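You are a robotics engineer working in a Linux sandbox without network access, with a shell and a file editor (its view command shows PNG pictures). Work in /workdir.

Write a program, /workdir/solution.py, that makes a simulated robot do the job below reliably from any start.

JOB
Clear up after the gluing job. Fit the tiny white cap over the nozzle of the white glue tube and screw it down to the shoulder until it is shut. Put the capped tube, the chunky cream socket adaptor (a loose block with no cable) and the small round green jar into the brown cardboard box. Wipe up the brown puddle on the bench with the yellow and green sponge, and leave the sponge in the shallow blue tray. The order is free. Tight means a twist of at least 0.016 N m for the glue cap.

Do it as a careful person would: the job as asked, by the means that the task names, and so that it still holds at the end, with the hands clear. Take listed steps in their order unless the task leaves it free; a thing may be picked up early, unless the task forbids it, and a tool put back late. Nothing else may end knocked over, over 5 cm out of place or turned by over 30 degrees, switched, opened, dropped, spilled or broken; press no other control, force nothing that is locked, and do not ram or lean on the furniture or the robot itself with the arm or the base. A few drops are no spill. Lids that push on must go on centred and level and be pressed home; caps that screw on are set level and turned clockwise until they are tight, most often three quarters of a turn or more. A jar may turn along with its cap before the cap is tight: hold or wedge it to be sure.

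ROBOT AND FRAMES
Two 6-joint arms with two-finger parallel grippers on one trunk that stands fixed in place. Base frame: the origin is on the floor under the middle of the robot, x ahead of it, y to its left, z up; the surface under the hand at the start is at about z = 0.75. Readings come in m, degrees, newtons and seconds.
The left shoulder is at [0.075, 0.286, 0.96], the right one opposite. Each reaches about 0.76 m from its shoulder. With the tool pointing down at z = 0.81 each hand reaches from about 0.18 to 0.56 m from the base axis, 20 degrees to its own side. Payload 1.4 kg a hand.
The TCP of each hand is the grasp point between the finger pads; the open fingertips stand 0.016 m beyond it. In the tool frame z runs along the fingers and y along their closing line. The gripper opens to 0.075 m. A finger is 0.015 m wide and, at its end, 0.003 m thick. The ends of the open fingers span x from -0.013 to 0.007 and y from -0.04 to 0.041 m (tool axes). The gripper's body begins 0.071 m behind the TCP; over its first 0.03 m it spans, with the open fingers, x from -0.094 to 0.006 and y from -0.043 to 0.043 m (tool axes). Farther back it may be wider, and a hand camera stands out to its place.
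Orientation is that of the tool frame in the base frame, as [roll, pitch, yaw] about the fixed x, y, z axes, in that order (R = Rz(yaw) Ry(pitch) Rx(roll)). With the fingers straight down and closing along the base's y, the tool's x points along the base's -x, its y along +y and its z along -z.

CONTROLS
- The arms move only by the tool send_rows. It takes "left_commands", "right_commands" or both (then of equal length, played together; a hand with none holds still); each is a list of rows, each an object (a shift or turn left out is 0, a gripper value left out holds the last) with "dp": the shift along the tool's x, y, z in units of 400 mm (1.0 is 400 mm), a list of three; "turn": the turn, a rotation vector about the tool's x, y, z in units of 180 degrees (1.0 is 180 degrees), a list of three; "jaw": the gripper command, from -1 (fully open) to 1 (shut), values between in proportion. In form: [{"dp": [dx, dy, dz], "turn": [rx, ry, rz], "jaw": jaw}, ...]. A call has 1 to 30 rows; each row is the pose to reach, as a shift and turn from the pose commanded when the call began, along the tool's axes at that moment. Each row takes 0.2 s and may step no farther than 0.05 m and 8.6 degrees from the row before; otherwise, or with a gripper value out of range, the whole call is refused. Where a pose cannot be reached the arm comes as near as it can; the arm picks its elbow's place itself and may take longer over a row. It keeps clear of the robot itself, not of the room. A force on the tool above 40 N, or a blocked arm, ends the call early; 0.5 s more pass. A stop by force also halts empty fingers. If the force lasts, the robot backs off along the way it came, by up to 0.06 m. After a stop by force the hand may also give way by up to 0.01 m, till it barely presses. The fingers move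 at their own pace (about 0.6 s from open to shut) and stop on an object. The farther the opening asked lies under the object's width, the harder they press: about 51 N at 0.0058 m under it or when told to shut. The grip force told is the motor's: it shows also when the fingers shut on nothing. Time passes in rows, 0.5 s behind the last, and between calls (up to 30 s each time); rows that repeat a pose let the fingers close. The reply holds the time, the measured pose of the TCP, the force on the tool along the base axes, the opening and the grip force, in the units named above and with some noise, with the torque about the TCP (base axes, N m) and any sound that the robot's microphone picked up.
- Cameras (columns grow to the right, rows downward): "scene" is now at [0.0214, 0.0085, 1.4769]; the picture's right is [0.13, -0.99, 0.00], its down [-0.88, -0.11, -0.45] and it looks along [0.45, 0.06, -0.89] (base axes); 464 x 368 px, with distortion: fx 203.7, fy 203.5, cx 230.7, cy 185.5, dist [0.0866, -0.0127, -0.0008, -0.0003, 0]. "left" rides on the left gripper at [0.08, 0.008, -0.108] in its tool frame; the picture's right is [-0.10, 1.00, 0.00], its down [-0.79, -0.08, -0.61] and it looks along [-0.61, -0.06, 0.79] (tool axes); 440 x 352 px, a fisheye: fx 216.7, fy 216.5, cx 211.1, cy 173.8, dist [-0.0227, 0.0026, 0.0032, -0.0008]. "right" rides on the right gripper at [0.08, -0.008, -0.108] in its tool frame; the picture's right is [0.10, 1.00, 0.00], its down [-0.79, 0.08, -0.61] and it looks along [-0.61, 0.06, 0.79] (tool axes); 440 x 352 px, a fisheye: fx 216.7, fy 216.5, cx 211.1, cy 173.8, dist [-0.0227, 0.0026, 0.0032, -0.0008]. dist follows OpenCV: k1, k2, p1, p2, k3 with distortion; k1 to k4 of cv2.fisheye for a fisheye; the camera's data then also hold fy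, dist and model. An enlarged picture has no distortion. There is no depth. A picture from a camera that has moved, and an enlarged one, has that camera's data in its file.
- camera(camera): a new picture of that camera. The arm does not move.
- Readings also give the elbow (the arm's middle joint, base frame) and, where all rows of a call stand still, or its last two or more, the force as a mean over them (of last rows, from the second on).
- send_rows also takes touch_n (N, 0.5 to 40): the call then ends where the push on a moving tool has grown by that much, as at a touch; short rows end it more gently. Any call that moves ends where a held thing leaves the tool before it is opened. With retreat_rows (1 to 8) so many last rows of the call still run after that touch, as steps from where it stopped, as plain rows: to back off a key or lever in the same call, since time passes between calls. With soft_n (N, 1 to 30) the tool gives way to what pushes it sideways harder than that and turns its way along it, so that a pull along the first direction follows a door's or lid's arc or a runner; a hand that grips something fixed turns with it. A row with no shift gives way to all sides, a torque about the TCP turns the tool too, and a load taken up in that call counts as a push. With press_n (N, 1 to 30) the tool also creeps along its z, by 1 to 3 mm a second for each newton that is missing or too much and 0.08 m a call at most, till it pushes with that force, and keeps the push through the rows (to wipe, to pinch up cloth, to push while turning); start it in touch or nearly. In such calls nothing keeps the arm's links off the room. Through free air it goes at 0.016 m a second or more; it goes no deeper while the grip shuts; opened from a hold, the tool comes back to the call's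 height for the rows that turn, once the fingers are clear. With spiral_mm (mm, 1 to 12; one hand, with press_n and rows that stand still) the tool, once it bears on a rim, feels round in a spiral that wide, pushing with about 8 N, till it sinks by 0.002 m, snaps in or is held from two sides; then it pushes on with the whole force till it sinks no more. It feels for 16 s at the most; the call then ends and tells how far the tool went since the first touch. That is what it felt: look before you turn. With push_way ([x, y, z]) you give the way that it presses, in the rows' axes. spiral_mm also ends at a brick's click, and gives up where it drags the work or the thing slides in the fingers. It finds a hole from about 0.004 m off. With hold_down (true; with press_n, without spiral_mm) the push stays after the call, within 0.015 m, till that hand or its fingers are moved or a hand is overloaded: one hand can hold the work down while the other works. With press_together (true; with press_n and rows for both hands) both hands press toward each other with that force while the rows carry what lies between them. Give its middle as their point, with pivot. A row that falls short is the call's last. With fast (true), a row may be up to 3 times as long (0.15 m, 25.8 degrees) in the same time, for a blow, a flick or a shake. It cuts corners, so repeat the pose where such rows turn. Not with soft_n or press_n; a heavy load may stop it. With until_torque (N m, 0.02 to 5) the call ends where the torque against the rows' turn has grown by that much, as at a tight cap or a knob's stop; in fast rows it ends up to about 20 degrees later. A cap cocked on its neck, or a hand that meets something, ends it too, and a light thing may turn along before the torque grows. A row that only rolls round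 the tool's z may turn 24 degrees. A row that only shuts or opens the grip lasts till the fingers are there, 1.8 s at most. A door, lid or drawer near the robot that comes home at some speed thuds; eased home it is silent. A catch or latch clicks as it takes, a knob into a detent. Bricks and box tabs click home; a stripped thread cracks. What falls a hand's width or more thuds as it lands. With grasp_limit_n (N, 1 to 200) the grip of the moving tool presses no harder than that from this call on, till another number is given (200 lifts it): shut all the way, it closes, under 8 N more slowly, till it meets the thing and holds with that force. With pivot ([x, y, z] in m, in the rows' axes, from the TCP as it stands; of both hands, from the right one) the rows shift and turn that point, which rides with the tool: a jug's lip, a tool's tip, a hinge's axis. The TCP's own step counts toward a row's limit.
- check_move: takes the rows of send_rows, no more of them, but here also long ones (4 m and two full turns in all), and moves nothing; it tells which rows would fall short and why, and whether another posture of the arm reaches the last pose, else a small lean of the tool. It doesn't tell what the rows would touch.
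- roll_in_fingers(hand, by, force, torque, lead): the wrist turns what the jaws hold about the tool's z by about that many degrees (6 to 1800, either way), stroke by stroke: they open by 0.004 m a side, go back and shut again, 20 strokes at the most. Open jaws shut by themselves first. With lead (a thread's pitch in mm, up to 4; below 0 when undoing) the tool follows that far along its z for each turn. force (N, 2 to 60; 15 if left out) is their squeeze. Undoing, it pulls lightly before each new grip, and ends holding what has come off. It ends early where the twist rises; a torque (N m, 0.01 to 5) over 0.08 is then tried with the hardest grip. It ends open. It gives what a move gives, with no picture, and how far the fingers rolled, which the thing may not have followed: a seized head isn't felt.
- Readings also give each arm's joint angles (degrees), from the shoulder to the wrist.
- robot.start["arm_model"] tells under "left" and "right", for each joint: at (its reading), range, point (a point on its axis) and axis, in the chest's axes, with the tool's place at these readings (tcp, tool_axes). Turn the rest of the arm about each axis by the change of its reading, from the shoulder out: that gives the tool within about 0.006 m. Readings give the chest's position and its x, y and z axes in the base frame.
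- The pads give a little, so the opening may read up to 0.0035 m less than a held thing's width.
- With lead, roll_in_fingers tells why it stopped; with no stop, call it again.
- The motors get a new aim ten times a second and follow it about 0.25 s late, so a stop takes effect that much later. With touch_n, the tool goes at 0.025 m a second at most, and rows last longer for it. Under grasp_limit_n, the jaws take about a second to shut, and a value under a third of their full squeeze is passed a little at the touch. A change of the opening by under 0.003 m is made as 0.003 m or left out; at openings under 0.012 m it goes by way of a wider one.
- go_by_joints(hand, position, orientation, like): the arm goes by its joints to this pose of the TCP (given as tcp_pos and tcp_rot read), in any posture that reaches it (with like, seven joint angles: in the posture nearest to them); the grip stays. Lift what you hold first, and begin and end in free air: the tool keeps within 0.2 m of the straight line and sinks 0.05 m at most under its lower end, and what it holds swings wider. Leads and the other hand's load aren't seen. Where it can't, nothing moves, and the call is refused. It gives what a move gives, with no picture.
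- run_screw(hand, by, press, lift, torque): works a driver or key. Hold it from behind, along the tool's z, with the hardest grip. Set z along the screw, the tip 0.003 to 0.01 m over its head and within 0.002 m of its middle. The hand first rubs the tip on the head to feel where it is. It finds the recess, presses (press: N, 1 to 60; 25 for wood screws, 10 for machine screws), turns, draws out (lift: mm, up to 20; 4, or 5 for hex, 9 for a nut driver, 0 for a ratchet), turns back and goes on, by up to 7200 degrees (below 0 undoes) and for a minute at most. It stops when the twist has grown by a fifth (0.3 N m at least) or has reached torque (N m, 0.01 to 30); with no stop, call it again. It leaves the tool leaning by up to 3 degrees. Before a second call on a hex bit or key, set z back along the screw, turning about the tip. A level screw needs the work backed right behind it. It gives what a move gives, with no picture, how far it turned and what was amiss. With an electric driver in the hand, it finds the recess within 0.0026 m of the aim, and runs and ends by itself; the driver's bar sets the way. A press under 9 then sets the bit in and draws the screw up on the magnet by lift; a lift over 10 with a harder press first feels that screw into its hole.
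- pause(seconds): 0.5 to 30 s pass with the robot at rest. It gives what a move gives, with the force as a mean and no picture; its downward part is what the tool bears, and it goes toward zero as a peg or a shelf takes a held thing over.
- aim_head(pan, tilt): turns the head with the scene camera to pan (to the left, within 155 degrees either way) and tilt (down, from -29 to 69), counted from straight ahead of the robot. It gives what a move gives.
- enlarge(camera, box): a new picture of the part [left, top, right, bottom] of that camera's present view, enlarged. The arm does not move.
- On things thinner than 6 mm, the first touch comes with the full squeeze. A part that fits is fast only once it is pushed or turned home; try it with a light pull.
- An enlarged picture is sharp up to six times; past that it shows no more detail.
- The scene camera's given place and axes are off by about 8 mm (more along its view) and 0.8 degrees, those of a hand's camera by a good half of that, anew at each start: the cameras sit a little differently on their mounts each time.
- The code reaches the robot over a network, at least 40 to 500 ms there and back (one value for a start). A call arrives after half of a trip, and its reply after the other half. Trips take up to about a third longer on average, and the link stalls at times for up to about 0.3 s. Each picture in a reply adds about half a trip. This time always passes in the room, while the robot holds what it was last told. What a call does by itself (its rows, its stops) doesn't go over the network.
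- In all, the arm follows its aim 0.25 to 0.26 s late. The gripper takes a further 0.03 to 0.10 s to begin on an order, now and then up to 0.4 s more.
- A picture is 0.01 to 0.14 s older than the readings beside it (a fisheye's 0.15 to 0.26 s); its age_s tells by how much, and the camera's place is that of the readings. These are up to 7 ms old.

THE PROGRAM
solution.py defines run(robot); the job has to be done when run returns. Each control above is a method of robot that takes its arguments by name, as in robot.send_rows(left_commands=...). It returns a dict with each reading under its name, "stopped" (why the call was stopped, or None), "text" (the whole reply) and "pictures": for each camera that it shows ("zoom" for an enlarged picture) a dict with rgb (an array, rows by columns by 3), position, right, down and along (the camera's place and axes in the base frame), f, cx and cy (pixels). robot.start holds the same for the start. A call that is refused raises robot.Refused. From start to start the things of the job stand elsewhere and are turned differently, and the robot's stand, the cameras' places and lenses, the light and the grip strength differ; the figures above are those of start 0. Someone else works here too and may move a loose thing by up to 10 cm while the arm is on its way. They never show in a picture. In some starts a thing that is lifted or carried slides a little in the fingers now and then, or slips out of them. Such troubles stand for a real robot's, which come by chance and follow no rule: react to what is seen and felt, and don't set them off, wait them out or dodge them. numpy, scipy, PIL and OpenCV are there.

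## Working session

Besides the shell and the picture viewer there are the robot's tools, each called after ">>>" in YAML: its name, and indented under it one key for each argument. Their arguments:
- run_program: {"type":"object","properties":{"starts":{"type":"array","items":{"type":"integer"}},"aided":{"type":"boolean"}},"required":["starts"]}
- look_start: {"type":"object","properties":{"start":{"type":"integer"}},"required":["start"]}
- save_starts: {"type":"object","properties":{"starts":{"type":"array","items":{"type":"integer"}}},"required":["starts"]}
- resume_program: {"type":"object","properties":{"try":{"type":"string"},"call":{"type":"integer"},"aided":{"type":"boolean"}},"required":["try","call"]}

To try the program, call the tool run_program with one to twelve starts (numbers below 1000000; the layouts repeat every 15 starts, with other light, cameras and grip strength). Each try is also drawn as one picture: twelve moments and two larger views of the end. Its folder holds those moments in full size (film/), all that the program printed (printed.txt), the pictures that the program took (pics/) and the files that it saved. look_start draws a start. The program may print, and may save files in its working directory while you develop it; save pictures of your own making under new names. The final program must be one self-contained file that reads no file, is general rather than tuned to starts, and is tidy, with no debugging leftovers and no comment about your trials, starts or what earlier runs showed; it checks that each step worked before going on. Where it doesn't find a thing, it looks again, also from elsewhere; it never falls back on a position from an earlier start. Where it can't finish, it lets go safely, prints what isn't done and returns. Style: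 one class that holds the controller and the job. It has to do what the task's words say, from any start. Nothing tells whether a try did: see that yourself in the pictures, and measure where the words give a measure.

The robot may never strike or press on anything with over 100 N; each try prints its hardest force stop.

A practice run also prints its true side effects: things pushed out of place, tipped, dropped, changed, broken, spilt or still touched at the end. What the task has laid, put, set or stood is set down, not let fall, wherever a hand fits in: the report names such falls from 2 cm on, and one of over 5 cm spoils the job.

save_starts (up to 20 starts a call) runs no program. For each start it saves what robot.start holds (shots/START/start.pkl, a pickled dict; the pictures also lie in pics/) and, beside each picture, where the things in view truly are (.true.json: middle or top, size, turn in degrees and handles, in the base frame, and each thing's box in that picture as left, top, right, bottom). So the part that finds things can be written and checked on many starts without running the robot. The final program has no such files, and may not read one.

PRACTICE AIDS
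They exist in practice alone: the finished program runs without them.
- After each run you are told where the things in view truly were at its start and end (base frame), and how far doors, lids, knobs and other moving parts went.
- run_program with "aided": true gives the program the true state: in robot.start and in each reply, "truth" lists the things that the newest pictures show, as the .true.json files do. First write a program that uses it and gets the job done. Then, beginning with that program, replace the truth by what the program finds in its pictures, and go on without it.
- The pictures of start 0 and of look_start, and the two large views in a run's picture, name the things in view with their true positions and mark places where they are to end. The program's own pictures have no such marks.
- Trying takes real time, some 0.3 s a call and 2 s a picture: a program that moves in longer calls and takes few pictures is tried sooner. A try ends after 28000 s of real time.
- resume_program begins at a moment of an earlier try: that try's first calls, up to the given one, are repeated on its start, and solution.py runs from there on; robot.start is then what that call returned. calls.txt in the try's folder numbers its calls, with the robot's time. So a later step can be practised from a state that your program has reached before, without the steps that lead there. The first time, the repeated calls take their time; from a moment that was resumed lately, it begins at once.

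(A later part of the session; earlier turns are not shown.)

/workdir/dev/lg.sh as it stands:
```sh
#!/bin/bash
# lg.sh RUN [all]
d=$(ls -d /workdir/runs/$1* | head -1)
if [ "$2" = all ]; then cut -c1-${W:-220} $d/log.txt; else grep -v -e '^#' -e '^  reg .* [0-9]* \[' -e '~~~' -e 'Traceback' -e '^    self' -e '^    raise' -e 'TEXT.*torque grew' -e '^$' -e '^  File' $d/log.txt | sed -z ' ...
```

>>> resume_program:
  try: "runs/026_start0"
  call: 61
  aided: true

```text
start 0: the program ran to its end; ended at 365 s after 183 calls; force stops 0; side effects: none; picture: runs/030_start0/film.png
truly, at the start (base frame, m): screen glue tube middle [0.5, -0.058, 0.796], turned 89.0 degrees; box for repaired phones middle [0.429, 0.378, 0.78], turned 37.0 degrees; cream socket adaptor middle [0.5, -0.064, 0.769], turned 90.0 degrees; flux jar middle [0.52, 0.07, 0.762], turned 90.0 degrees; sponge middle [0.402, -0.338, 0.766]; parts tray top [0.52, -0.29, 0.751], turned 88.0 degrees; green flux lid middle [0.52, 0.07, 0.771], turned 90.0 degrees; parts tray middle [0.52, -0.29, 0.759], turned 90.0 degrees; yellow screwdriver middle [0.613, -0.178, 0.756], turned 87.0 degrees; hot air heat knob middle [0.569, -0.402, 0.808], turned to -0.0 degrees (shut -120.0, open 120.0); hot air station flex middle [0.613, -0.032, 0.757]; red screwdriver middle [0.636, -0.188, 0.756], turned 98.0 degrees; hot air station plug middle [0.61, 0.2, 0.783], turned 90.0 degrees; hot air switch middle [0.574, -0.445, 0.807], turned to 12.0 degrees (shut 12.0, open -12.0)
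truly, at the end (base frame, m): screen glue tube middle [0.459, 0.413, 0.761], turned 124.0 degrees; box for repaired phones middle [0.429, 0.378, 0.78], turned 37.0 degrees; cream socket adaptor middle [0.375, 0.385, 0.772], turned 129.0 degrees; flux jar middle [0.413, 0.322, 0.765], turned 71.0 degrees; sponge middle [0.518, -0.287, 0.768]; parts tray top [0.52, -0.29, 0.751], turned 88.0 degrees; green flux lid middle [0.413, 0.322, 0.774], turned 71.0 degrees; glue cap middle [0.495, 0.361, 0.769], turned 34.0 degrees; hot air heat knob middle [0.569, -0.402, 0.808], turned to -0.0 degrees (shut -120.0, open 120.0); parts tray middle [0.52, -0.29, 0.759], turned 90.0 degrees; soldering station plug middle [0.61, 0.491, 0.783], turned 90.0 degrees; black phone charger middle [0.61, 0.394, 0.792], turned 90.0 degrees
truly, parts that move: hot air heat knob turns from -120 (shut) to 120 (open) degrees: -0 at the start, -0 to -0 on the way, -0 at the end; hot air switch turns from 12 (shut) to -12 (open) degrees: 12 at the start, 12 to 12 on the way, 12 at the end; iron heat knob turns from -120 (shut) to 120 (open) degrees: 0 at the start, 0 to 0 on the way, 0 at the end
cap height 7.5 turned 66
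```

```bash
/workdir/dev/lg.sh 030 | sed -n '6,170p'
```

```text
 truth cap [0.5, -0.17, 0.782] yaw 92.0 tilt 0 [0.773, 0.792] |NOZZLE_B q0.66 0.1 0d |SHOULDER q0.99 2.3 0d |NOZZLE_A q0.93 0.0 1d |CAP_HELD q0.75 0.7 1d
 STAGE 0 h 33.1 lat [0.1 1.4 0.1] tilt [ 1.6 -0.4 -0.1] cap [ 1.5 0.3 26.9] nozzle [-31. -0.1 3.8] [-0.99 -0.01 -0.14] link [-0.3 -1.9 -1.2] cap 389,-157,936 y96 t5 tube 384,-148,837 y125 t6 |NOZZLE_B q0.80 0.1 1d |NOZZLE_A q0.88 1.1 0d |CAP_HELD q0.85 0.6 1d |CAP_MOUT q0.90 1.2 1d
 STAGE 1 h 22.2 lat [-0.7 -0.1 0. ] tilt [ 1.6 -0.4 -0.1] cap [ 1.4 -0.3 26.9] nozzle [-31. -0.3 3.8] [-0.99 -0.02 -0.14] link [ 1. -1.3 -2.9] cap 388,-157,924 y96 t7 tube 384,-148,837 y125 t6 |NOZZLE_B q0.85 0.1 0d |NOZZLE_A q0.75 0.6 1d |CAP_HELD q0.82 0.2 1d |CAP_MOUT q0.91 0.4 1d
 STAGE 2 h 15.8 lat [-0.6 0.5 0.1] tilt [-1. -0.2 0. ] cap [ 1.3 -0.3 26.8] nozzle [-30.9 -0.2 3.8] [-0.99 -0.02 -0.14] link [ 1.5 -1.8 -2.6] cap 387,-156,918 y96 t7 tube 384,-148,837 y125 t6 |TUBE_BEL q0.88 0.1 0d |SHOULDER q0.87 0.7 0d |CAP_MOUT q0.88 0.4 0d
 STAGE 3 h 8.7 lat [ 0.5 -1. -0.1] tilt [-0.6 -0.2 -0. ] cap [ 1.3 -0.3 26.8] nozzle [-30.9 -0.3 3.9] [-0.99 -0.02 -0.14] link [ 1.3 -1. -2.8] cap 388,-157,910 y96 t7 tube 384,-148,837 y125 t6 |TUBE_BEL q0.87 0.0 0d |SHOULDER q0.73 0.4 0d
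 STAGE 4 h 2.4 lat [0.2 0.1 0. ] tilt [-0.2 -0.2 -0. ] cap [ 1.3 -0.3 26.8] nozzle [-30.9 -0.3 3.9] [-0.99 -0.03 -0.14] link [ 1.1 -0.7 -2.6] cap 388,-155,904 y96 t7 tube 384,-148,837 y125 t6 |TUBE_BEL q0.71 0.1 0d |SHOULDER q0.77 0.1 0d
 STAGE 5 h -0.2 lat [0.1 0.1 0. ] tilt [-0.3 -0.6 -0.1] cap [ 1.3 -0.3 26.8] nozzle [-30.9 -0.3 3.8] [-0.99 -0.03 -0.14] link [ 1.1 -0.8 -2.7] cap 387,-154,902 y96 t7 tube 384,-148,838 y125 t6
checkpoint 127
 STROKE False before 0 w 0.0069 29.9 T -0.035 link [ 1.1 -0.8 -2.7] nozzle [-30.9 -0.3 3.8] cap 387,-155,901 y47 t6 tube 384,-148,838 y125 t6 |TUBE_BEL q0.82 0.3 0d |SHOULDER q0.89 1.4 0d |TUBE_BEL q0.85 0.1 0d |SHOULDER q0.87 1.0 0d
 STROKE True before 50 w 0.0082 31.1 T 0.053 link [ 2.1 -1.9 -3.5] nozzle [-31.1 -0.2 3.6] cap 388,-153,900 y40 t6 tube 385,-146,837 y125 t6 |TUBE_BEL q0.87 0.8 1d |SHOULDER q0.87 1.7 0d |TUBE_BEL q0.82 0.2 1d |SHOULDER q0.88 0.2 0d |TUBE_BEL q0.84 0.5 1d |SHOULDER q0.77 0.8 0d
 STROKE True before 56 w 0.0074 30.7 T -0.002 link [ 2.6 -0.1 -2.1] nozzle [-31.1 -1.2 3.5] cap 386,-150,886 y33 t9 tube 380,-140,824 y125 t9 |TUBE_BEL q0.84 0.2 0d
 CAP HEIGHT 7.5 0.73 turned 66
 reg left False [-2.3 -4.2 -4.6] change [0. 0. 0.] [0. 0. 0.] ;sight box [-5. 9.5 0. ] -0.3 q0.85
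PUT left tube [456.2 414.5 753. ] 307 cost -0.5
checkpoint 185 SURVEY #191 8s jar 517,64 75 q0.89 spo 514,-291 90 q0.90 box 429,371 37 q0.76 tub 463,402 304 q0.00 ada 497,-71 270 q0.57 tra 516,-294 90 q0.78 wet 0 packed ['tube']
PICK left adaptor cost 1.4 z [ 0.53 0. -0.85] x [-0.85 0. -0.53] ;sight adaptor [-1. -0.9 0. ] -0.2 q0.48 ;sight adaptor [ 0.4 -1.6 0. ] 0.3 q0.31
 truth adaptor [0.496, -0.061, 0.782] yaw 90.0 tilt 2 [0.762, 0.802]
 reg left False [-2.3 -5.7 -6.8] change [0. 0. 0.] [0. 0. 0.] ;sight box [-8.7 16.5 0. ] 1.1 q0.54
 reg left False [-2.2 -6.7 -6.5] change [0. 0. 0.] [0. 0. 0.] ;sight box [-0.3 0.5 0. ] 0.4 q0.52
PUT left adaptor [377.7 385.2 753. ] 308 cost -0.5
checkpoint 211 SURVEY #217 8s jar 517,64 56 q0.89 spo 514,-291 90 q0.90 box 429,371 37 q0.76 tub 463,402 304 q0.00 ada 379,378 308 q0.00 tra 516,-294 90 q0.78 wet 0 packed ['tube', 'adaptor']
PICK left jar cost 1.0 z [ 0.05 -0.27 -0.96] x [-0.17 0.95 -0.28] ;sight jar [ 0.2 -0. 0. ] 0.0 q0.87 ;sight jar [-0.2 -0.1 0. ] 0.0 q0.75
 truth jar [0.518, 0.071, 0.782] yaw 90.0 tilt 1 [0.77, 0.794]
 reg left False [-0.7 -3. -5.2] change [0. 0. 0.] [0. 0. 0.] ;sight box [-2.7 8.9 0. ] -0.5 q0.68
PUT left jar [414.7 321.8 753. ] 36 cost 0.3
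checkpoint 238 SURVEY #244 9s jar 418,320 78 q0.00 spo 514,-291 90 q0.90 box 429,371 37 q0.75 tub 463,402 304 q0.00 ada 379,378 308 q0.00 tra 516,-294 89 q0.78 wet 0 packed ['tube', 'adaptor', 'jar']
```

```bash
cd /workdir/dev; ls; wc -l p*.py dev.py; cat mk.sh rs.sh lg.sh sub.py e13.py
```

```text
base.py
data.py
dev.py
e1.py
e10.py
e11.py
e12.py
e13.py
e2.py
e3.py
e4.py
e5.py
e6.py
e7.py
e8.py
e9.py
e_rs.py
geo.py
kin.py
lg.sh
lib.py
mk.sh
mos.py
old
old2
p0_head.py
p1_core.py
p2_fing.py
p3_move.py
p4_plan.py
p5_hand.py
p6_wipe.py
p7_cap.py
p8_run.py
rs.sh
sub.py
t1.py
t2.py
t3.py
t4.py
x_common.py
x_mate.py
  415 p0_head.py
  190 p1_core.py
  128 p2_fing.py
   72 p3_move.py
   90 p4_plan.py
  145 p5_hand.py
   38 p6_wipe.py
  155 p7_cap.py
   48 p8_run.py
   99 dev.py
 1380 total
#!/bin/bash
cd /workdir/dev; cat p[0-8]_*.py dev.py "$@" > ../solution.py; python3 -m py_compile ../solution.py
#!/bin/bash
# rs.sh RUN CALL : build a solution that resumes at that checkpoint
d=$(ls -d /workdir/runs/$1* | head -1)
printf "def run(robot):\n    job = Dev.resume(robot, '%s/cp%03d.pkl')[0]\n    ${3:-pass}\n    job.run()\n" $d $2 > /workdir/dev/e_rs.py
/workdir/dev/mk.sh e_rs.py
#!/bin/bash
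# lg.sh RUN [all]
d=$(ls -d /workdir/runs/$1* | head -1)
if [ "$2" = all ]; then cut -c1-${W:-220} $d/log.txt; else grep -v -e '^#' -e '^  reg .* [0-9]* \[' -e '~~~' -e 'Traceback' -e '^    self' -e '^    raise' -e 'TEXT.*torque grew' -e '^$' -e '^  File' $d/log.txt | sed -z 's/\n |/ |/g; s/\n  sight/ ;sight/g; s/\nSURVEY/ SURVEY/g; s/  */ /g' | cut -c1-${W:-330}; fi
def sub(f,a,b):
    s=open(f).read(); assert s.count(a)==1,(f,a,s.count(a)); open(f,'w').write(s.replace(a,b))
def between(f,a,b,new):
    s=open(f).read(); assert s.count(a)==1,(f,a,s.count(a)); i=s.index(a); j=s.index(b,i+1) if b else len(s); open(f,'w').write(s[:i]+new+s[j:])
def run(robot):
    Dev(robot).run()
```

```bash
cd /workdir/dev; cat p0_head.py p1_core.py
```

```text
"""Clears a repair bench after a gluing job: caps the glue tube, boxes three things and wipes up a puddle.

Poses are (position, rotation matrix) pairs. The head camera's top view of the bench defines the working frame.
The arms' own readings are some degrees off, so each hand is located in that frame by matching what its camera
sees of the bench against the top view.
"""
from collections import namedtuple
from types import SimpleNamespace

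import cv2
import numpy as np
from scipy import ndimage, optimize
from scipy.spatial.transform import Rotation

HANDS = ('left', 'right')
CARGO = ('tube', 'adaptor', 'jar')
BENCH = 0.75
AREA = (0.20, 0.72, -0.58, 0.56)
PIXEL = 0.0008
REACH = 0.6
UP = np.array([0.0, 0.0, 1.0])
DOWN = np.diag([-1.0, 1.0, -1.0])
ORIGIN = SimpleNamespace(pos=np.zeros(3), yaw=0.0)
PARK = {'left': (np.array([0.22, 0.47, 1.0]), DOWN), 'right': (np.array([0.22, -0.50, 1.0]), DOWN)}
FULL_OPENING = 0.075
TIP = 0.016
JOINT_LAG = np.radians([0.2, 0.68, 0.32, 0.25, 0.34, 0.3])
JOINT_SAG = np.radians([0.0, -0.1, -0.04, 0.0, 0.0, 0.0])
# How far off the joints' zeros, the place and turn of the working frame and the turn of a hand's camera may be.
DOUBT = np.r_[np.radians([1, 1, 1.5, 3, 3, 3]), 0.012, 0.012, 0.008, np.radians([0.8] * 3 + [0.6] * 3)]
SIZE = {'tube': (0.114, 0.039, 0.026), 'cap': (0.012, 0.012, 0.019), 'adaptor': (0.084, 0.054, 0.038),
        'jar': (0.046, 0.046, 0.026), 'sponge': (0.09, 0.06, 0.032), 'tray': (0.11, 0.08, 0.018), 'box': (0.2, 0.17, 0.06)}
# Log colours against the bench's white (red less green, green less blue, brightness), and how far each may stray.
COLOURS = {'green': ((-0.65, 0.8, -0.5), (0.33, 0.38, 0.7)), 'moss': ((-0.48, 0.31, -0.95), (0.24, 0.2, 0.6)),
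           'blue': ((-0.46, -0.36, -0.7), (0.33, 0.22, 1.1)), 'azure': ((-0.8, -0.4, -0.6), (0.45, 0.22, 0.7)),
           'card': ((0.19, 0.34, -0.75), (0.11, 0.17, 0.9)), 'cream': ((0.035, 0.16, -0.15), (0.08, 0.11, 1.0)),
           'black': ((0.0, 0.0, -2.2), (0.3, 0.3, 1.3)), 'dark': ((0.05, 0.1, -1.8), (0.5, 0.6, 1.3)), 'tan': ((0.14, 0.36, -0.45), (0.1, 0.17, 0.6)),
           'brown': ((0.38, 0.68, -1.0), (0.22, 0.36, 0.7))}
# Each thing's coloured parts, in millimetres: middle along and across, length, width (0: round), foot and top.
PARTS = {'jar': [('green', 0, 0, 45, 0, 15, 25)], 'sponge': [('moss', 0, 0, 92, 62, 29, 31)],
         'tray': [('blue', 0, 0, 109, 79, 0, 18)], 'box': [('card', 0, 0, 200, 170, 0, 60)],
         'tube': [('azure', -51, 0, 9, 38, 2.5, 2.5), ('print', -13.5, 0, 19, 21, 15.5, 15.5)],
         'adaptor': [('cream', -15, 0, 54, 52, 2, 36), ('tan', 7, 0, 4, 50, 37, 37), ('dark', -27.6, 10.6, 7.6, 3.6, 36, 36),
                     ('dark', -5.6, 10.6, 7.6, 3.6, 36, 36), ('dark', -16.6, -10, 4, 9, 36, 36)]}
LEAST_MATCH = {'jar': 0.4, 'sponge': 0.5, 'tray': 0.5, 'box': 0.35, 'tube': 0.38, 'adaptor': 0.3, 'cap': 0.6}
# Where along a thing and how high over its foot the fingertips go, the opening on the way in, the squeeze, and the
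# least and the greatest width in a good hold.
Grip = namedtuple('Grip', 'along height opening force least most')
GRIPS = {'sponge': Grip(0.0, 0.012, 0.075, 8, 0.02, 0.059), 'jar': Grip(0.0, 0.007, 0.07, 15, 0.039, 0.051),
         'adaptor': Grip(-0.003, 0.009, 0.075, 18, 0.045, 0.06), 'tube': Grip(0.005, 0.003, 0.06, 20, 0.022, 0.038),
         'cap': Grip(0.0, 0.0085, 0.025, 15, 0.003, 0.012)}
STATION = np.array([0.38, -0.13, 0.86])
TUBE_RIM, TUBE_AXIS = np.array([0.035, 0.0, 0.013]), np.array([0.99, 0.0, 0.14])
NECK_TOP = 0.0094
CAP_SUNK = 0.0048
RIM_IN_HAND = 0.029
TIGHT_TWIST = 0.035
SHOULDER = [('rim', -1, 0, 12.8, -175, -15), ('rim', -1, 0, 12.8, 5, 165)]
NOZZLE_ABOVE = SHOULDER + [('rim', 1, 5.9, 4.4, -70, 70), ('rim', -1, 9.4, 4.4, -80, 80), ('wall', 1, 12, 1.15, 22, 0.75)]
TUBE_BELOW = [('rim', 0, 0, 12.7, -85, 85), ('rim', 0, 0, 12.7, -40, 40), ('wall', 0, -8, 13.2, -1, 12.8)]
NOZZLE_BELOW = TUBE_BELOW + [('rim', 0, 9.4, 4.3, -80, 80), ('wall', 0, 16, 1.0, 22.5, 0.72), ('rim', 0, 23.1, 0.7, -50, 50)]
CAP_STANDING = [('rim', -1, 4.2, 5.65, -140, 140), ('rim', -1, 19, 2.0, -180, 158), ('rim', 1, 7.1, 2.5, -80, 80),
                ('wall', 1, 8, 2.5, 17, 2.1)]
CAP_HELD = [('rim', 0, 0, 5.65, -75, 75), ('rim', 0, 23.8, 2.0, -180, 158)]
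CAP_SIDE = [('wall', 0, 0.5, 5.65, 8.5, 5.65), ('rim', 0, 9, 5.65, -80, 80), ('rim', 0, 0, 5.65, -80, 80)]
CAP_MOUTH = [('rim', 1, 0, 4.45, -180, -10), ('rim', 1, 0, 4.45, 0, 170), ('wall', 0, 0.5, 5.65, 8.5, 5.65),
             ('rim', 0, 9, 5.65, -80, 80)]


def unit(v):
    v = np.asarray(v, float)
    return v / np.linalg.norm(v, axis=-1, keepdims=True)


def rotation(vector):
    return Rotation.from_rotvec(np.reshape(vector, (-1, 3))).as_matrix().reshape(np.shape(vector) + (3,))


def rotvec(matrix):
    return Rotation.from_matrix(np.reshape(matrix, (-1, 3, 3))).as_rotvec().reshape(np.shape(matrix)[:-1])


def turn(axis, degrees):
    return rotation(unit(axis) * np.radians(degrees)[..., None])


def heading(degrees):
    return turn(UP, degrees)[..., 0]


def frame(z, x):
    """The rotation with this z axis whose x axis lies nearest to x."""
    z = unit(z)
    x = unit(np.asarray(x, float) - z * np.dot(x, z))
    return np.array([x, np.cross(z, x), z]).T


def make_view(picture):
    axes = np.array([picture['right'], picture['down'], picture['along']]).T
    lens = np.array([[picture['f'], 0, picture['cx']], [0, picture.get('fy', picture['f']), picture['cy']], [0, 0, 1.0]])
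    return SimpleNamespace(rgb=picture['rgb'], pos=np.array(picture['position'], float), lens=lens,
                           rot=Rotation.from_matrix(axes).as_matrix(), model=picture.get('model'),
                           dist=np.array(picture.get('dist', np.zeros(4)), float))


def placed(view, pos, rot):
    return SimpleNamespace(**{**vars(view), 'pos': pos, 'rot': rot})


def project(view, points):
    points = np.asarray(points, float)
    local = (points.reshape(-1, 3) - view.pos) @ view.rot
    k = view.dist
    if view.model == 'fisheye':
        r = np.hypot(local[:, 0], local[:, 1]) + 1e-12
        t = np.arctan2(r, local[:, 2])
        xy = local[:, :2] * (t * np.polyval([k[3], k[2], k[1], k[0], 1], t * t) / r)[:, None]
    else:
        xy = local[:, :2] / np.maximum(local[:, 2:], 1e-6)
        if view.model:
            r2 = np.minimum((xy ** 2).sum(1), 4)
            xy = xy * np.polyval([k[1], k[0], 1], r2)[:, None]
    return (xy * np.diag(view.lens)[:2] + view.lens[:2, 2]).reshape(points.shape[:-1] + (2,))


def rays(view, pixels):
    pixels = np.asarray(pixels, float)
    undistort = cv2.fisheye.undistortPoints if view.model == 'fisheye' else cv2.undistortPoints
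    flat = undistort(np.ascontiguousarray(pixels.reshape(-1, 1, 2)), view.lens, view.dist).reshape(-1, 2)
    return unit(np.c_[flat, np.ones(len(flat))] @ view.rot.T).reshape(pixels.shape[:-1] + (3,))


def on_plane(view, pixels, height):
    ray = rays(view, pixels)
    return view.pos + ray * (height - view.pos[2]) / ray[..., 2:]


def plan_points(pixels, area=AREA, pixel=PIXEL, height=BENCH):
    pixels = np.asarray(pixels, float)
    return np.stack([area[1] - pixels[..., 1] * pixel, area[3] - pixels[..., 0] * pixel,
                     np.full(pixels.shape[:-1], height)], -1)


def plan_pixels(points, area=AREA, pixel=PIXEL):
    points = np.asarray(points, float)
    return np.stack([area[3] - points[..., 1], area[1] - points[..., 0]], -1) / pixel


def top_view(view, area=AREA, pixel=PIXEL, height=BENCH, image=None):
    """The picture (or an image made from it) laid onto a level plane, and the mask of the part that it covers."""
    rows, cols = round((area[1] - area[0]) / pixel), round((area[3] - area[2]) / pixel)
    grid = np.stack(np.meshgrid(np.arange(cols), np.arange(rows)), -1)
    uv = project(view, plan_points(grid, area, pixel, height)).astype(np.float32)
    seen = (uv > 1).all(-1) & (uv < np.array(view.rgb.shape[1::-1]) - 2).all(-1)
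    uv[~seen] = -9
    return cv2.remap(view.rgb if image is None else image, uv[..., 0], uv[..., 1], cv2.INTER_CUBIC), seen


def gray(rgb):
    return cv2.cvtColor(rgb, cv2.COLOR_RGB2GRAY)


def sample(image, pixels):
    """The image's values at these pixels (any array shape, last axis u and v)."""
    flat = np.float32(pixels).reshape(-1, pixels.shape[-2], 2)
    values = cv2.remap(image, flat[..., 0], flat[..., 1], cv2.INTER_LINEAR, borderMode=cv2.BORDER_REPLICATE)
    return values.reshape(pixels.shape[:-1] + image.shape[2:])


def search(score, start, spread, rounds=14, count=300):
    """Maximises a score, which takes one parameter set per row, by narrowing a cloud of guesses."""
    random = np.random.default_rng(0)
    mean, cover = np.array(start, float), np.diag(np.square(spread))
    best, top = mean, -np.inf
    for _ in range(rounds):
        guesses = mean + random.standard_normal((count, len(mean))) @ np.linalg.cholesky(cover).T
        guesses[0], guesses[1] = best, mean
        values = score(guesses)
        order = np.argsort(-values)[:count // 10]
        best, top = guesses[order[0]], values[order[0]]
        mean = guesses[order].mean(0)
        cover = 0.3 * cover + 0.7 * np.cov(guesses[order].T)
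    return best, float(top)


def log_gray(view, blur):
    return cv2.GaussianBlur(np.log(np.float32(gray(view.rgb)) + 8), (0, 0), blur)


def contrast(view, image, points, outward, gap):
    """How much higher the image is just outside each edge point than just inside it."""
    return sample(image, project(view, points + outward * gap)) - sample(image, project(view, points - outward * gap))


def round_body(view, base, axis, shape, count=16):
    """Edge points, their outward directions and their signs for bodies of revolution, one per row of base and axis.

    A shape lists its edges in millimetres. A rim is (height, radius, from, to), in degrees from the side that faces
    the camera; a wall is (height, radius, height, radius) and gives both sides of the outline. The sign is 1 where
    the outside is the brighter, -1 where it is the darker and 0 where it may be either.
    """
    side = unit(np.cross(axis, view.pos - base))[:, None]
    base, axis = base[:, None], axis[:, None]
    front = np.cross(side, axis)
    points, outward, signs = [], [], []
    for kind, sign, *sizes in shape:
        if kind == 'rim':
            angle = np.radians(np.linspace(sizes[2], sizes[3], count))[:, None]
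            radial = np.cos(angle) * front + np.sin(angle) * side
            points.append(base + (sizes[0] * axis + sizes[1] * radial) / 1000)
            across = unit(np.cross(np.cross(axis, radial), points[-1] - view.pos))
            outward.append(across * np.sign((across * radial).sum(-1, keepdims=True)))
        else:
            profile = np.tile(np.linspace(sizes[:2], sizes[2:], count // 2), (2, 1)) / 1000
            outward.append(np.repeat([1, -1], count // 2)[:, None] * side)
            points.append(base + profile[:, :1] * axis + profile[:, 1:] * outward[-1])
        signs += [sign] * count
    return np.concatenate(points, 1), np.concatenate(outward, 1), np.array(signs)


def edge_match(view, image, points, outward, signs, gap, scale=0.12):
    step = np.tanh(contrast(view, image, points, outward, gap) / scale)
    return np.where(signs, signs * step, np.abs(step) * 1.3 - 0.3).mean(-1)


def fit_round(view, shape, base, axis, spread, tilt, gaps=(0.001, 0.0003), scale=0.12):
    """Lays a body of revolution onto the picture, near a guess. Returns its base, its axis and the match, up to 1.

    The spread is the guess's uncertainty along the base axes, or a matrix whose rows are its main directions.
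    """
    reach = spread if np.ndim(spread) == 2 else np.diag(np.broadcast_to(spread, 3))
    lean = frame(axis, view.rot[:, 0])[:, :2].T * np.radians(np.broadcast_to(tilt, 2))[:, None]
    change, width, count = np.zeros(5), 1.0, 1500

    def score(changes):
        edges = round_body(view, base + changes[:, :3] @ reach, unit(axis + changes[:, 3:] @ lean), shape)
        return edge_match(view, image, *edges, gap, scale) - 0.004 * (changes ** 2).sum(1)

    for gap in gaps:
        image = log_gray(view, 0.5 * gap * view.lens[0, 0] / np.linalg.norm(view.pos - base))
        narrow = np.minimum(width / np.maximum(np.linalg.norm(reach, axis=1), 1e-9), 1)
        change, quality = search(score, change, np.r_[narrow, [1.0 if width == 1 else 0.5] * 2], 10, count)
        width, count = gap, 300
    return base + change[:3] @ reach, unit(axis + change[3:] @ lean), quality


def overhead(image, pos):
    """A top view of the bench, made from pictures taken at one place, as the picture of a camera there."""
    focal, middle = (pos[2] - BENCH) / PIXEL, plan_pixels(pos)
    return SimpleNamespace(rgb=image, pos=pos, rot=frame(-UP, (0, -1, 0)), model=None, dist=np.zeros(4),
                           lens=np.array([[focal, 0, middle[0]], [0, focal, middle[1]], [0, 0, 1]]))


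def tones(view):
    image = np.log(np.float32(view.rgb) + 8)
    light = image.mean(-1)
    low, high = np.percentile(light, (75, 95))
    image -= np.median(image[(light >= low) & (light <= high)], 0)
    return np.dstack([image[..., 0] - image[..., 1], image[..., 1] - image[..., 2], image.mean(-1)])


def likeness(view, colour):
    """How like this colour each pixel is, from 0 to 1."""
    known = vars(view).setdefault('likeness', {})
    if colour == 'print' and colour not in known:
        strokes = cv2.morphologyEx(tones(view)[..., 2], cv2.MORPH_BLACKHAT, np.ones((7, 7)))
        known[colour] = cv2.morphologyEx(np.clip(strokes * 3 - 0.6, 0, 1), cv2.MORPH_CLOSE, np.ones((9, 9)))
    if colour not in known:
        middle, stray = np.float32(COLOURS[colour])
        known[colour] = 1 / (1 + (((cv2.GaussianBlur(tones(view), (0, 0), 0.7) - middle) / stray) ** 2).sum(-1) ** 3)
    return known[colour]


def blurred(view, image, pos, size):
    return cv2.GaussianBlur(image, (0, 0), size * view.lens[0, 0] / ((pos - view.pos) @ view.rot[:, 2]))


def outline(part):
    """Points round a part's top, in its thing's frame, and their outward directions."""
    x, y, length, width, _, top = np.array(part[1:]) / 1000
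    if not width:
        outward = heading(np.arange(0, 360, 10))
        return (x, y, top) + outward * length / 2, outward
    count = round(20 * length / (length + width))
    outward = np.repeat(heading(np.arange(0, 360, 90)), [20 - count, count] * 2, 0)
    along = np.concatenate([np.linspace(-0.85, 0.85, n + 2)[1:-1] * (n + 1) / n for n in [20 - count, count] * 2])
    return (x, y, top) + (outward + along[:, None] * np.cross(UP, outward)) * (length / 2, width / 2, 0), outward


def fit_thing(view, name, pos, yaw, seen=None):
    """Lays a thing's coloured parts onto the picture, near a guess. Returns it, with the match (up to 1).

    Edges count only where the mask of the seen part, if there is one, is set.
    """
    parts = [(*outline(part), (part[6] - part[5]) / 1000, min(part[3], part[4] or part[3]) / 2000) for part in PARTS[name]]
< truncated lines 296-325 >
...1000
        image, scores = cv2.GaussianBlur(likeness(view, colour), (0, 0), 1.5), []
        layer = np.minimum(*[top_view(view, pixel=pixel, height=height + level, image=image)[0] for level in levels])
        for yaw in yaws:
            beyond = (np.abs((grid @ turn(UP, yaw))[..., :2] - (x, y)) - (length / 2, (width or length) / 2)).max(-1)
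            inside = np.clip(0.5 - beyond / pixel, 0, 1)
            around = (beyond < 0.012) * (1 - inside)
            scores.append(cv2.filter2D(layer, -1, np.float32(inside / inside.sum() - around / around.sum())))
        total = total * (np.maximum(scores, 0) + 0.02)
    best, found = total.max(0), []
    for _ in range(count):
        row, col = np.unravel_index(best.argmax(), best.shape)
        found.append((plan_points((col, row), pixel=pixel, height=height), float(yaws[total[:, row, col].argmax()])))
        cv2.circle(best, (int(col), int(row)), 10, -1.0, -1)
    return found


def locate(view, name, height=BENCH):
    """The best sight of a thing anywhere in the picture, or None."""
    best = max((fit_thing(view, name, *guess) for guess in scan(view, name, height)), key=lambda thing: thing.match)
    return best if best.match > LEAST_MATCH[name] else None


def carried(pos, yaw, local_pos, local_rot):
    """A pose that is given in a thing's frame, in the working frame. Takes one or many of each."""
    rot = turn(UP, yaw)
    return pos + (rot @ local_pos[..., None])[..., 0], rot @ local_rot


def footprint(name):
    """Points round a thing's foot, in its own frame."""
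    length, width = np.multiply(SIZE[name][:2], 1000)
    points = outline((None, 0, 0, length, width * (length != width), 0, 0))[0][::2]
    return points if length == width else np.r_[points, corners(name, ORIGIN)[::2]]


def corners(name, thing):
    signs = np.array([(x, y, z) for x in (-0.5, 0.5) for y in (-0.5, 0.5) for z in (0, 1)])
    return thing.pos + (signs * SIZE[name]) @ turn(UP, thing.yaw).T


def covered(plan, things):
    """The mask of the parts of the top view that these things hide."""
    mask = np.zeros(plan.rgb.shape[:2], np.uint8)
    for name, thing in things.items():
        cv2.fillConvexPoly(mask, cv2.convexHull(np.int32(project(plan, corners(name, thing)))), 1)
    return mask


def bare_bench(plan):
    """The mask of the largest pale and colourless patch of the top view."""
    pale = np.uint8((np.abs(tones(plan) - (0, 0, -0.1)) < (0.1, 0.14, 0.45)).all(-1))
    pale[:round((AREA[1] - REACH) / PIXEL)] = 0
    _, labels, stats, _ = cv2.connectedComponentsWithStats(cv2.medianBlur(pale, 11), connectivity=4)
    bare = labels == 1 + stats[1:, cv2.CC_STAT_AREA].argmax()
    _, labels, stats, _ = cv2.connectedComponentsWithStats(np.uint8(~bare))
    return np.uint8(bare | (stats[labels, cv2.CC_STAT_AREA] * PIXEL ** 2 < 0.0005))


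def specks(plan, mask, count):
    """Places of small colourless marks on the bench; its brown stains cancel out."""
    shade = cv2.GaussianBlur(tones(plan) @ np.float32((1.2, 1.2, 1)), (0, 0), 0.8)
    level = np.uint8(np.clip(170 + 100 * shade, 0, 255))
    relief = np.float32(level) - cv2.medianBlur(level, 31)
    strength = cv2.GaussianBlur(np.maximum(relief, 0), (0, 0), 5) * cv2.GaussianBlur(np.maximum(-relief, 0), (0, 0), 5) * mask
    found = []
    for _ in range(count):
        row, col = np.unravel_index(strength.argmax(), strength.shape)
        found.append(plan_points((col, row)))
        cv2.circle(strength, (int(col), int(row)), 20, 0.0, -1)
    return found


def hand_points(opening):
    """Points on the outside of a hand, in its tool frame."""
    points = [(x, side * (opening / 2 + thick), z) for side in (1, -1)
              for z, thick, span in ((0.015, 0.003, (-0.004, 0.007)), (0.0, 0.006, (-0.013, 0.005)),
                                     (-0.02, 0.009, (-0.03, 0.0)), (-0.045, 0.012, (-0.055, -0.008))) for x in span]
    points += [(x, y, z) for x in (-0.094, -0.044, 0.006) for y in (-0.046, 0, 0.046) for z in (-0.071, -0.11)]
    points += [(x, y, z) for x, z in ((0.07, -0.098), (0.1, -0.125), (-0.044, -0.2)) for y in (-0.025, 0.025)]
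    return np.array(points)


def block_distance(points, name, thing):
    """Distances from the block that a thing takes up, or from the walls of the box and the tray."""
    size = np.array(SIZE[name])
    beyond = np.abs((points - thing.pos - UP * size[2] / 2) @ turn(UP, thing.yaw)) - size / 2
    if name in ('box', 'tray'):
        inside = beyond[..., :2].max(-1, keepdims=True)
        beyond[..., :2] = np.where(inside < 0, [1, 0] * (-inside - 0.004), beyond[..., :2])
    return np.linalg.norm(np.maximum(beyond, 0), axis=-1) + np.minimum(beyond.max(-1), 0)

class Job:
    def __init__(self, robot):
        self.robot = robot
        self.state = dict(robot.start)
        self.command = {hand: self.reading(hand) for hand in HANDS}
        self.jaw = {hand: -1.0 for hand in HANDS}
        self.offset = {hand: (np.zeros(3), np.eye(3)) for hand in HANDS}
        self.arm = {hand: self.arm_model(hand) for hand in HANDS}
        self.eye = {hand: make_view(robot.start['pictures'][hand]) for hand in HANDS}
        self.mount = {}
        for hand, view in self.eye.items():
            pos, rot = self.reading(hand)
            self.mount[hand] = (rot.T @ (view.pos - pos), rot.T @ view.rot)
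        self.sift = cv2.SIFT_create(contrastThreshold=0.01)
        self.sightings = {hand: [] for hand in HANDS}
        self.head = None
        self.things = {}
        self.packed = {}
        self.tight = False
        self.turned = 0.0
        self.load = {hand: None for hand in HANDS}

    # ---- arms

    def call(self, control, **arguments):
        reply = getattr(self.robot, control)(**arguments)
        self.state.update(reply)
        return reply

    def reading(self, hand):
        rot = Rotation.from_euler('xyz', self.state[hand + '_tcp_rot'], degrees=True).as_matrix()
        return np.array(self.state[hand + '_tcp_pos'], float), rot

    def pose(self, hand):
        """Where the tool is in the working frame."""
        (pos, rot), (shift, twist) = self.reading(hand), self.offset[hand]
        return pos + shift, rot @ twist

    def as_read(self, hand, pos, rot):
        shift, twist = self.offset[hand]
        return np.asarray(pos, float) - shift, rot @ twist.T

    def width(self, hand):
        return self.state[hand + '_width']

    def arm_model(self, hand):
        model, chest = self.state['arm_model'][hand], np.array(self.state['chest position'])
        at, limits, points, axes = (np.delete(np.array(model[key]), 2, 0) for key in ('at', 'range', 'point', 'axis'))
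        limits[2, 0] = 27.0
        return SimpleNamespace(at=np.radians(at), limits=np.radians(limits), points=points + chest, axes=unit(axes),
                               pos=model['tcp'] + chest,
                               rot=Rotation.from_matrix(np.array(model['tool_axes']).T).as_matrix())

    def forward(self, hand, angles):
        """The tool's position and rotation, and each joint's point and axis, for one or many sets of angles."""
        arm, points, axes = self.arm[hand], [], []
        steps = rotation((angles - arm.at)[..., None] * arm.axes)
        rot, shift = np.broadcast_to(np.eye(3), angles.shape[:-1] + (3, 3)), 0.0
        for joint, (point, axis) in enumerate(zip(arm.points, arm.axes)):
            points.append(rot @ point + shift)
            axes.append(rot @ axis)
            rot = rot @ steps[..., joint, :, :]
            shift = points[-1] - rot @ point
        return rot @ arm.pos + shift, rot @ arm.rot, np.stack(points, -2), np.stack(axes, -2)

    def inverse(self, hand, pos, rot, angles):
        """Joint angles, near the given ones, at which the tool reads so, and whether they get there."""
        for _ in range(25):
            at, now, points, axes = self.forward(hand, angles)
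            error = np.concatenate([pos - at, 0.2 * rotvec(rot @ np.swapaxes(now, -1, -2))], -1)
            reached = np.linalg.norm(error, axis=-1) < 5e-5
            if reached.all():
                break
            effect = np.concatenate([np.cross(axes, at[..., None, :] - points), 0.2 * axes], -1)
            step = np.linalg.solve(effect @ np.swapaxes(effect, -1, -2) + 1e-5 * np.eye(6), effect @ error[..., None])[..., 0]
            step *= 0.5 / np.maximum(np.abs(step).max(-1, keepdims=True), 0.5)
            angles = np.clip(angles + step, *self.arm[hand].limits.T)
        return angles, reached

    def solve(self, hand, pos, rot):
        """Joint angles for one or many working-frame poses, and whether each is within reach."""
        pos, rot = self.as_read(hand, pos, rot)
        out = pos - 0.2 * rot[..., 2] - 0.044 * rot[..., 0] - self.arm[hand].points[0]
        bearing = np.arctan2(out[..., 1], out[..., 0])
        roll = (bearing - np.arctan2(rot[..., 1, 1], rot[..., 0, 1]) + 1.5 * np.pi) % (2 * np.pi) - np.pi
        seed = np.radians([0, 45, 80, 45, 90, 0]) + np.zeros(bearing.shape + (6,))
        mirror = self.arm[hand].axes[0, 2]
        seed[..., 0], seed[..., 5] = mirror * bearing, mirror * np.clip(roll, -2, 2)
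        return self.inverse(hand, pos, rot, seed)

    def angles(self, hand):
        """The joint angles at which the arm's model gives the tool's reading."""
        return self.inverse(hand, *self.reading(hand), np.radians(np.delete(self.state[hand + '_joint angles'], 2)))[0]

    def flaws(self, hand, angles):
        """How the tool's place and turn change with each of the errors in DOUBT."""
        pos, rot, points, axes = self.forward(hand, angles)
        none, each = np.zeros((3, 3)), np.eye(3)
        return np.block([[np.cross(axes, pos - points).T, each, none, none], [axes.T, none, each, rot]])

    def expect(self, hand, angles):
        """Sets the hand's offset to what its sightings so far foretell at these joint angles."""
        effects, seen = [np.diag(1 / DOUBT)], [np.zeros(len(DOUBT))]
        for then, error in self.sightings[hand]:
            weight = np.repeat([500, 170], 3) / (0.3 + np.linalg.norm(angles - then))
            effects.append(self.flaws(hand, then) * weight[:, None])
            seen.append(error * weight)
        error = self.flaws(hand, angles) @ np.linalg.lstsq(np.concatenate(effects), np.concatenate(seen), rcond=None)[0]
        self.offset[hand] = error[:3], rotation(error[3:] @ self.forward(hand, angles)[1])

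    def play(self, hand, path, **options):
        """Sends a hand along a list of (position, rotation, jaw), given as readings. Tells whether a torque ended it."""
        for first in range(0, len(path), 30):
            (origin, axes), part = self.command[hand], path[first:first + 30]
            rows = [dict(dp=(axes.T @ (pos - origin) / 0.4).tolist(), turn=(rotvec(axes.T @ rot) / np.pi).tolist(),
                         jaw=float(jaw)) for pos, rot, jaw in part]
            reply = self.call('send_rows', **{hand + '_commands': rows}, **options)
            short = 'out of reach' in reply['text'] and 'row %d:' % len(rows) in reply['text']
            self.command[hand], self.jaw[hand] = self.reading(hand) if short else part[-1][:2], part[-1][2]
            if reply['stopped']:
                self.command = {each: self.reading(each) for each in HANDS}
            if reply['stopped'] and 'until_torque' in options and 'torque' in reply['stopped']:
                return True
            if reply['stopped']:
                raise RuntimeError('the %s hand stopped: %s' % (hand, reply['stopped']))
        return False

    # ---- cameras

    def zoom(self, camera, box):
        return make_view(self.call('enlarge', camera=camera, box=[int(round(v)) for v in box])['pictures']['zoom'])

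    def head_zoom(self, points):
        """An enlarged head picture that holds these points."""
        uv = project(self.head, points)
        middle, half = (uv.min(0) + uv.max(0)) / 2, max(np.ptp(uv, axis=0).max() / 2, 38)
        size = np.array(self.head.rgb.shape[1::-1])
        return self.zoom('scene', np.r_[np.maximum(middle - half, 0), np.minimum(middle + half, size)])

    def hand_view(self, hand, target, half):
        """An enlarged picture of a hand's camera round a point, placed in the working frame."""
        whole = placed(self.eye[hand], *self.camera_pose(hand))
        size = np.array(whole.rgb.shape[1::-1])
        middle = np.clip(project(whole, target), half, size - half)
        return placed(self.zoom(hand, np.r_[middle - half, middle + half]), *self.camera_pose(hand))

    def camera_pose(self, hand):
        (pos, rot), (place, axes) = self.pose(hand), self.mount[hand]
        return pos + rot @ place, rot @ axes

    def register(self, hand, view):
        """Corrects the hand's pose, and the view's with it, by the bench marks that the view shows."""
        image, seen = top_view(view)
        if seen.sum() < 5000:
            return False
        keys, descriptors = self.sift.detectAndCompute(gray(image), cv2.erode(np.uint8(seen), np.ones((7, 7))))
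        if len(keys) < 20:
            return False
        points = plan_points([key.pt for key in keys])
        near = np.flatnonzero(((self.landmarks > points.min(0) - 0.04) & (self.landmarks < points.max(0) + 0.04)).all(1))
        pairs = cv2.BFMatcher().knnMatch(descriptors, self.descriptors[near], k=2)
        pairs = np.array([(p[0].queryIdx, near[p[0].trainIdx]) for p in pairs
                          if len(p) == 2 and p[0].distance < 0.85 * p[1].distance]).reshape(-1, 2).astype(int)
        points, marks = points[pairs[:, 0]], self.landmarks[pairs[:, 1]]
        close = np.linalg.norm(points - marks, axis=1) < 0.06
        if close.sum() < 20:
            return False
        points, marks = points[close], marks[close]
        agree = cv2.findHomography(points[:, :2], marks[:, :2], cv2.RANSAC, 0.0009)[1].ravel() > 0
        if agree.sum() < 20:
            return False
        local, marks = (points[agree] - view.pos) @ view.rot, marks[agree]

        def misfit(change):
            ray = local @ (cv2.Rodrigues(change[3:])[0] @ view.rot).T
            pos = view.pos + change[:3]
            hit = pos + ray * (BENCH - pos[2]) / ray[:, 2:]
            return np.r_[(hit - marks)[:, :2].ravel() / 0.0004, change[:3] / 0.01, change[3:] / 0.05]

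        change = optimize.least_squares(misfit, np.zeros(6), loss='soft_l1', x_scale=0.01).x
        if np.linalg.norm(change[:3]) > 0.055 or np.linalg.norm(change[3:]) > 0.2 or np.median(np.abs(misfit(change))) > 1.5:
            return False
        view.pos, view.rot = view.pos + change[:3], cv2.Rodrigues(change[3:])[0] @ view.rot
        (place, axes), (pos, rot) = self.mount[hand], self.reading(hand)
        tool = view.rot @ axes.T
        self.offset[hand] = (view.pos - tool @ place - pos, rot.T @ tool)
        self.sightings[hand].append((self.angles(hand), np.r_[self.offset[hand][0], rotvec(tool @ rot.T)]))
        self.matched = int(agree.sum())
        return True
```

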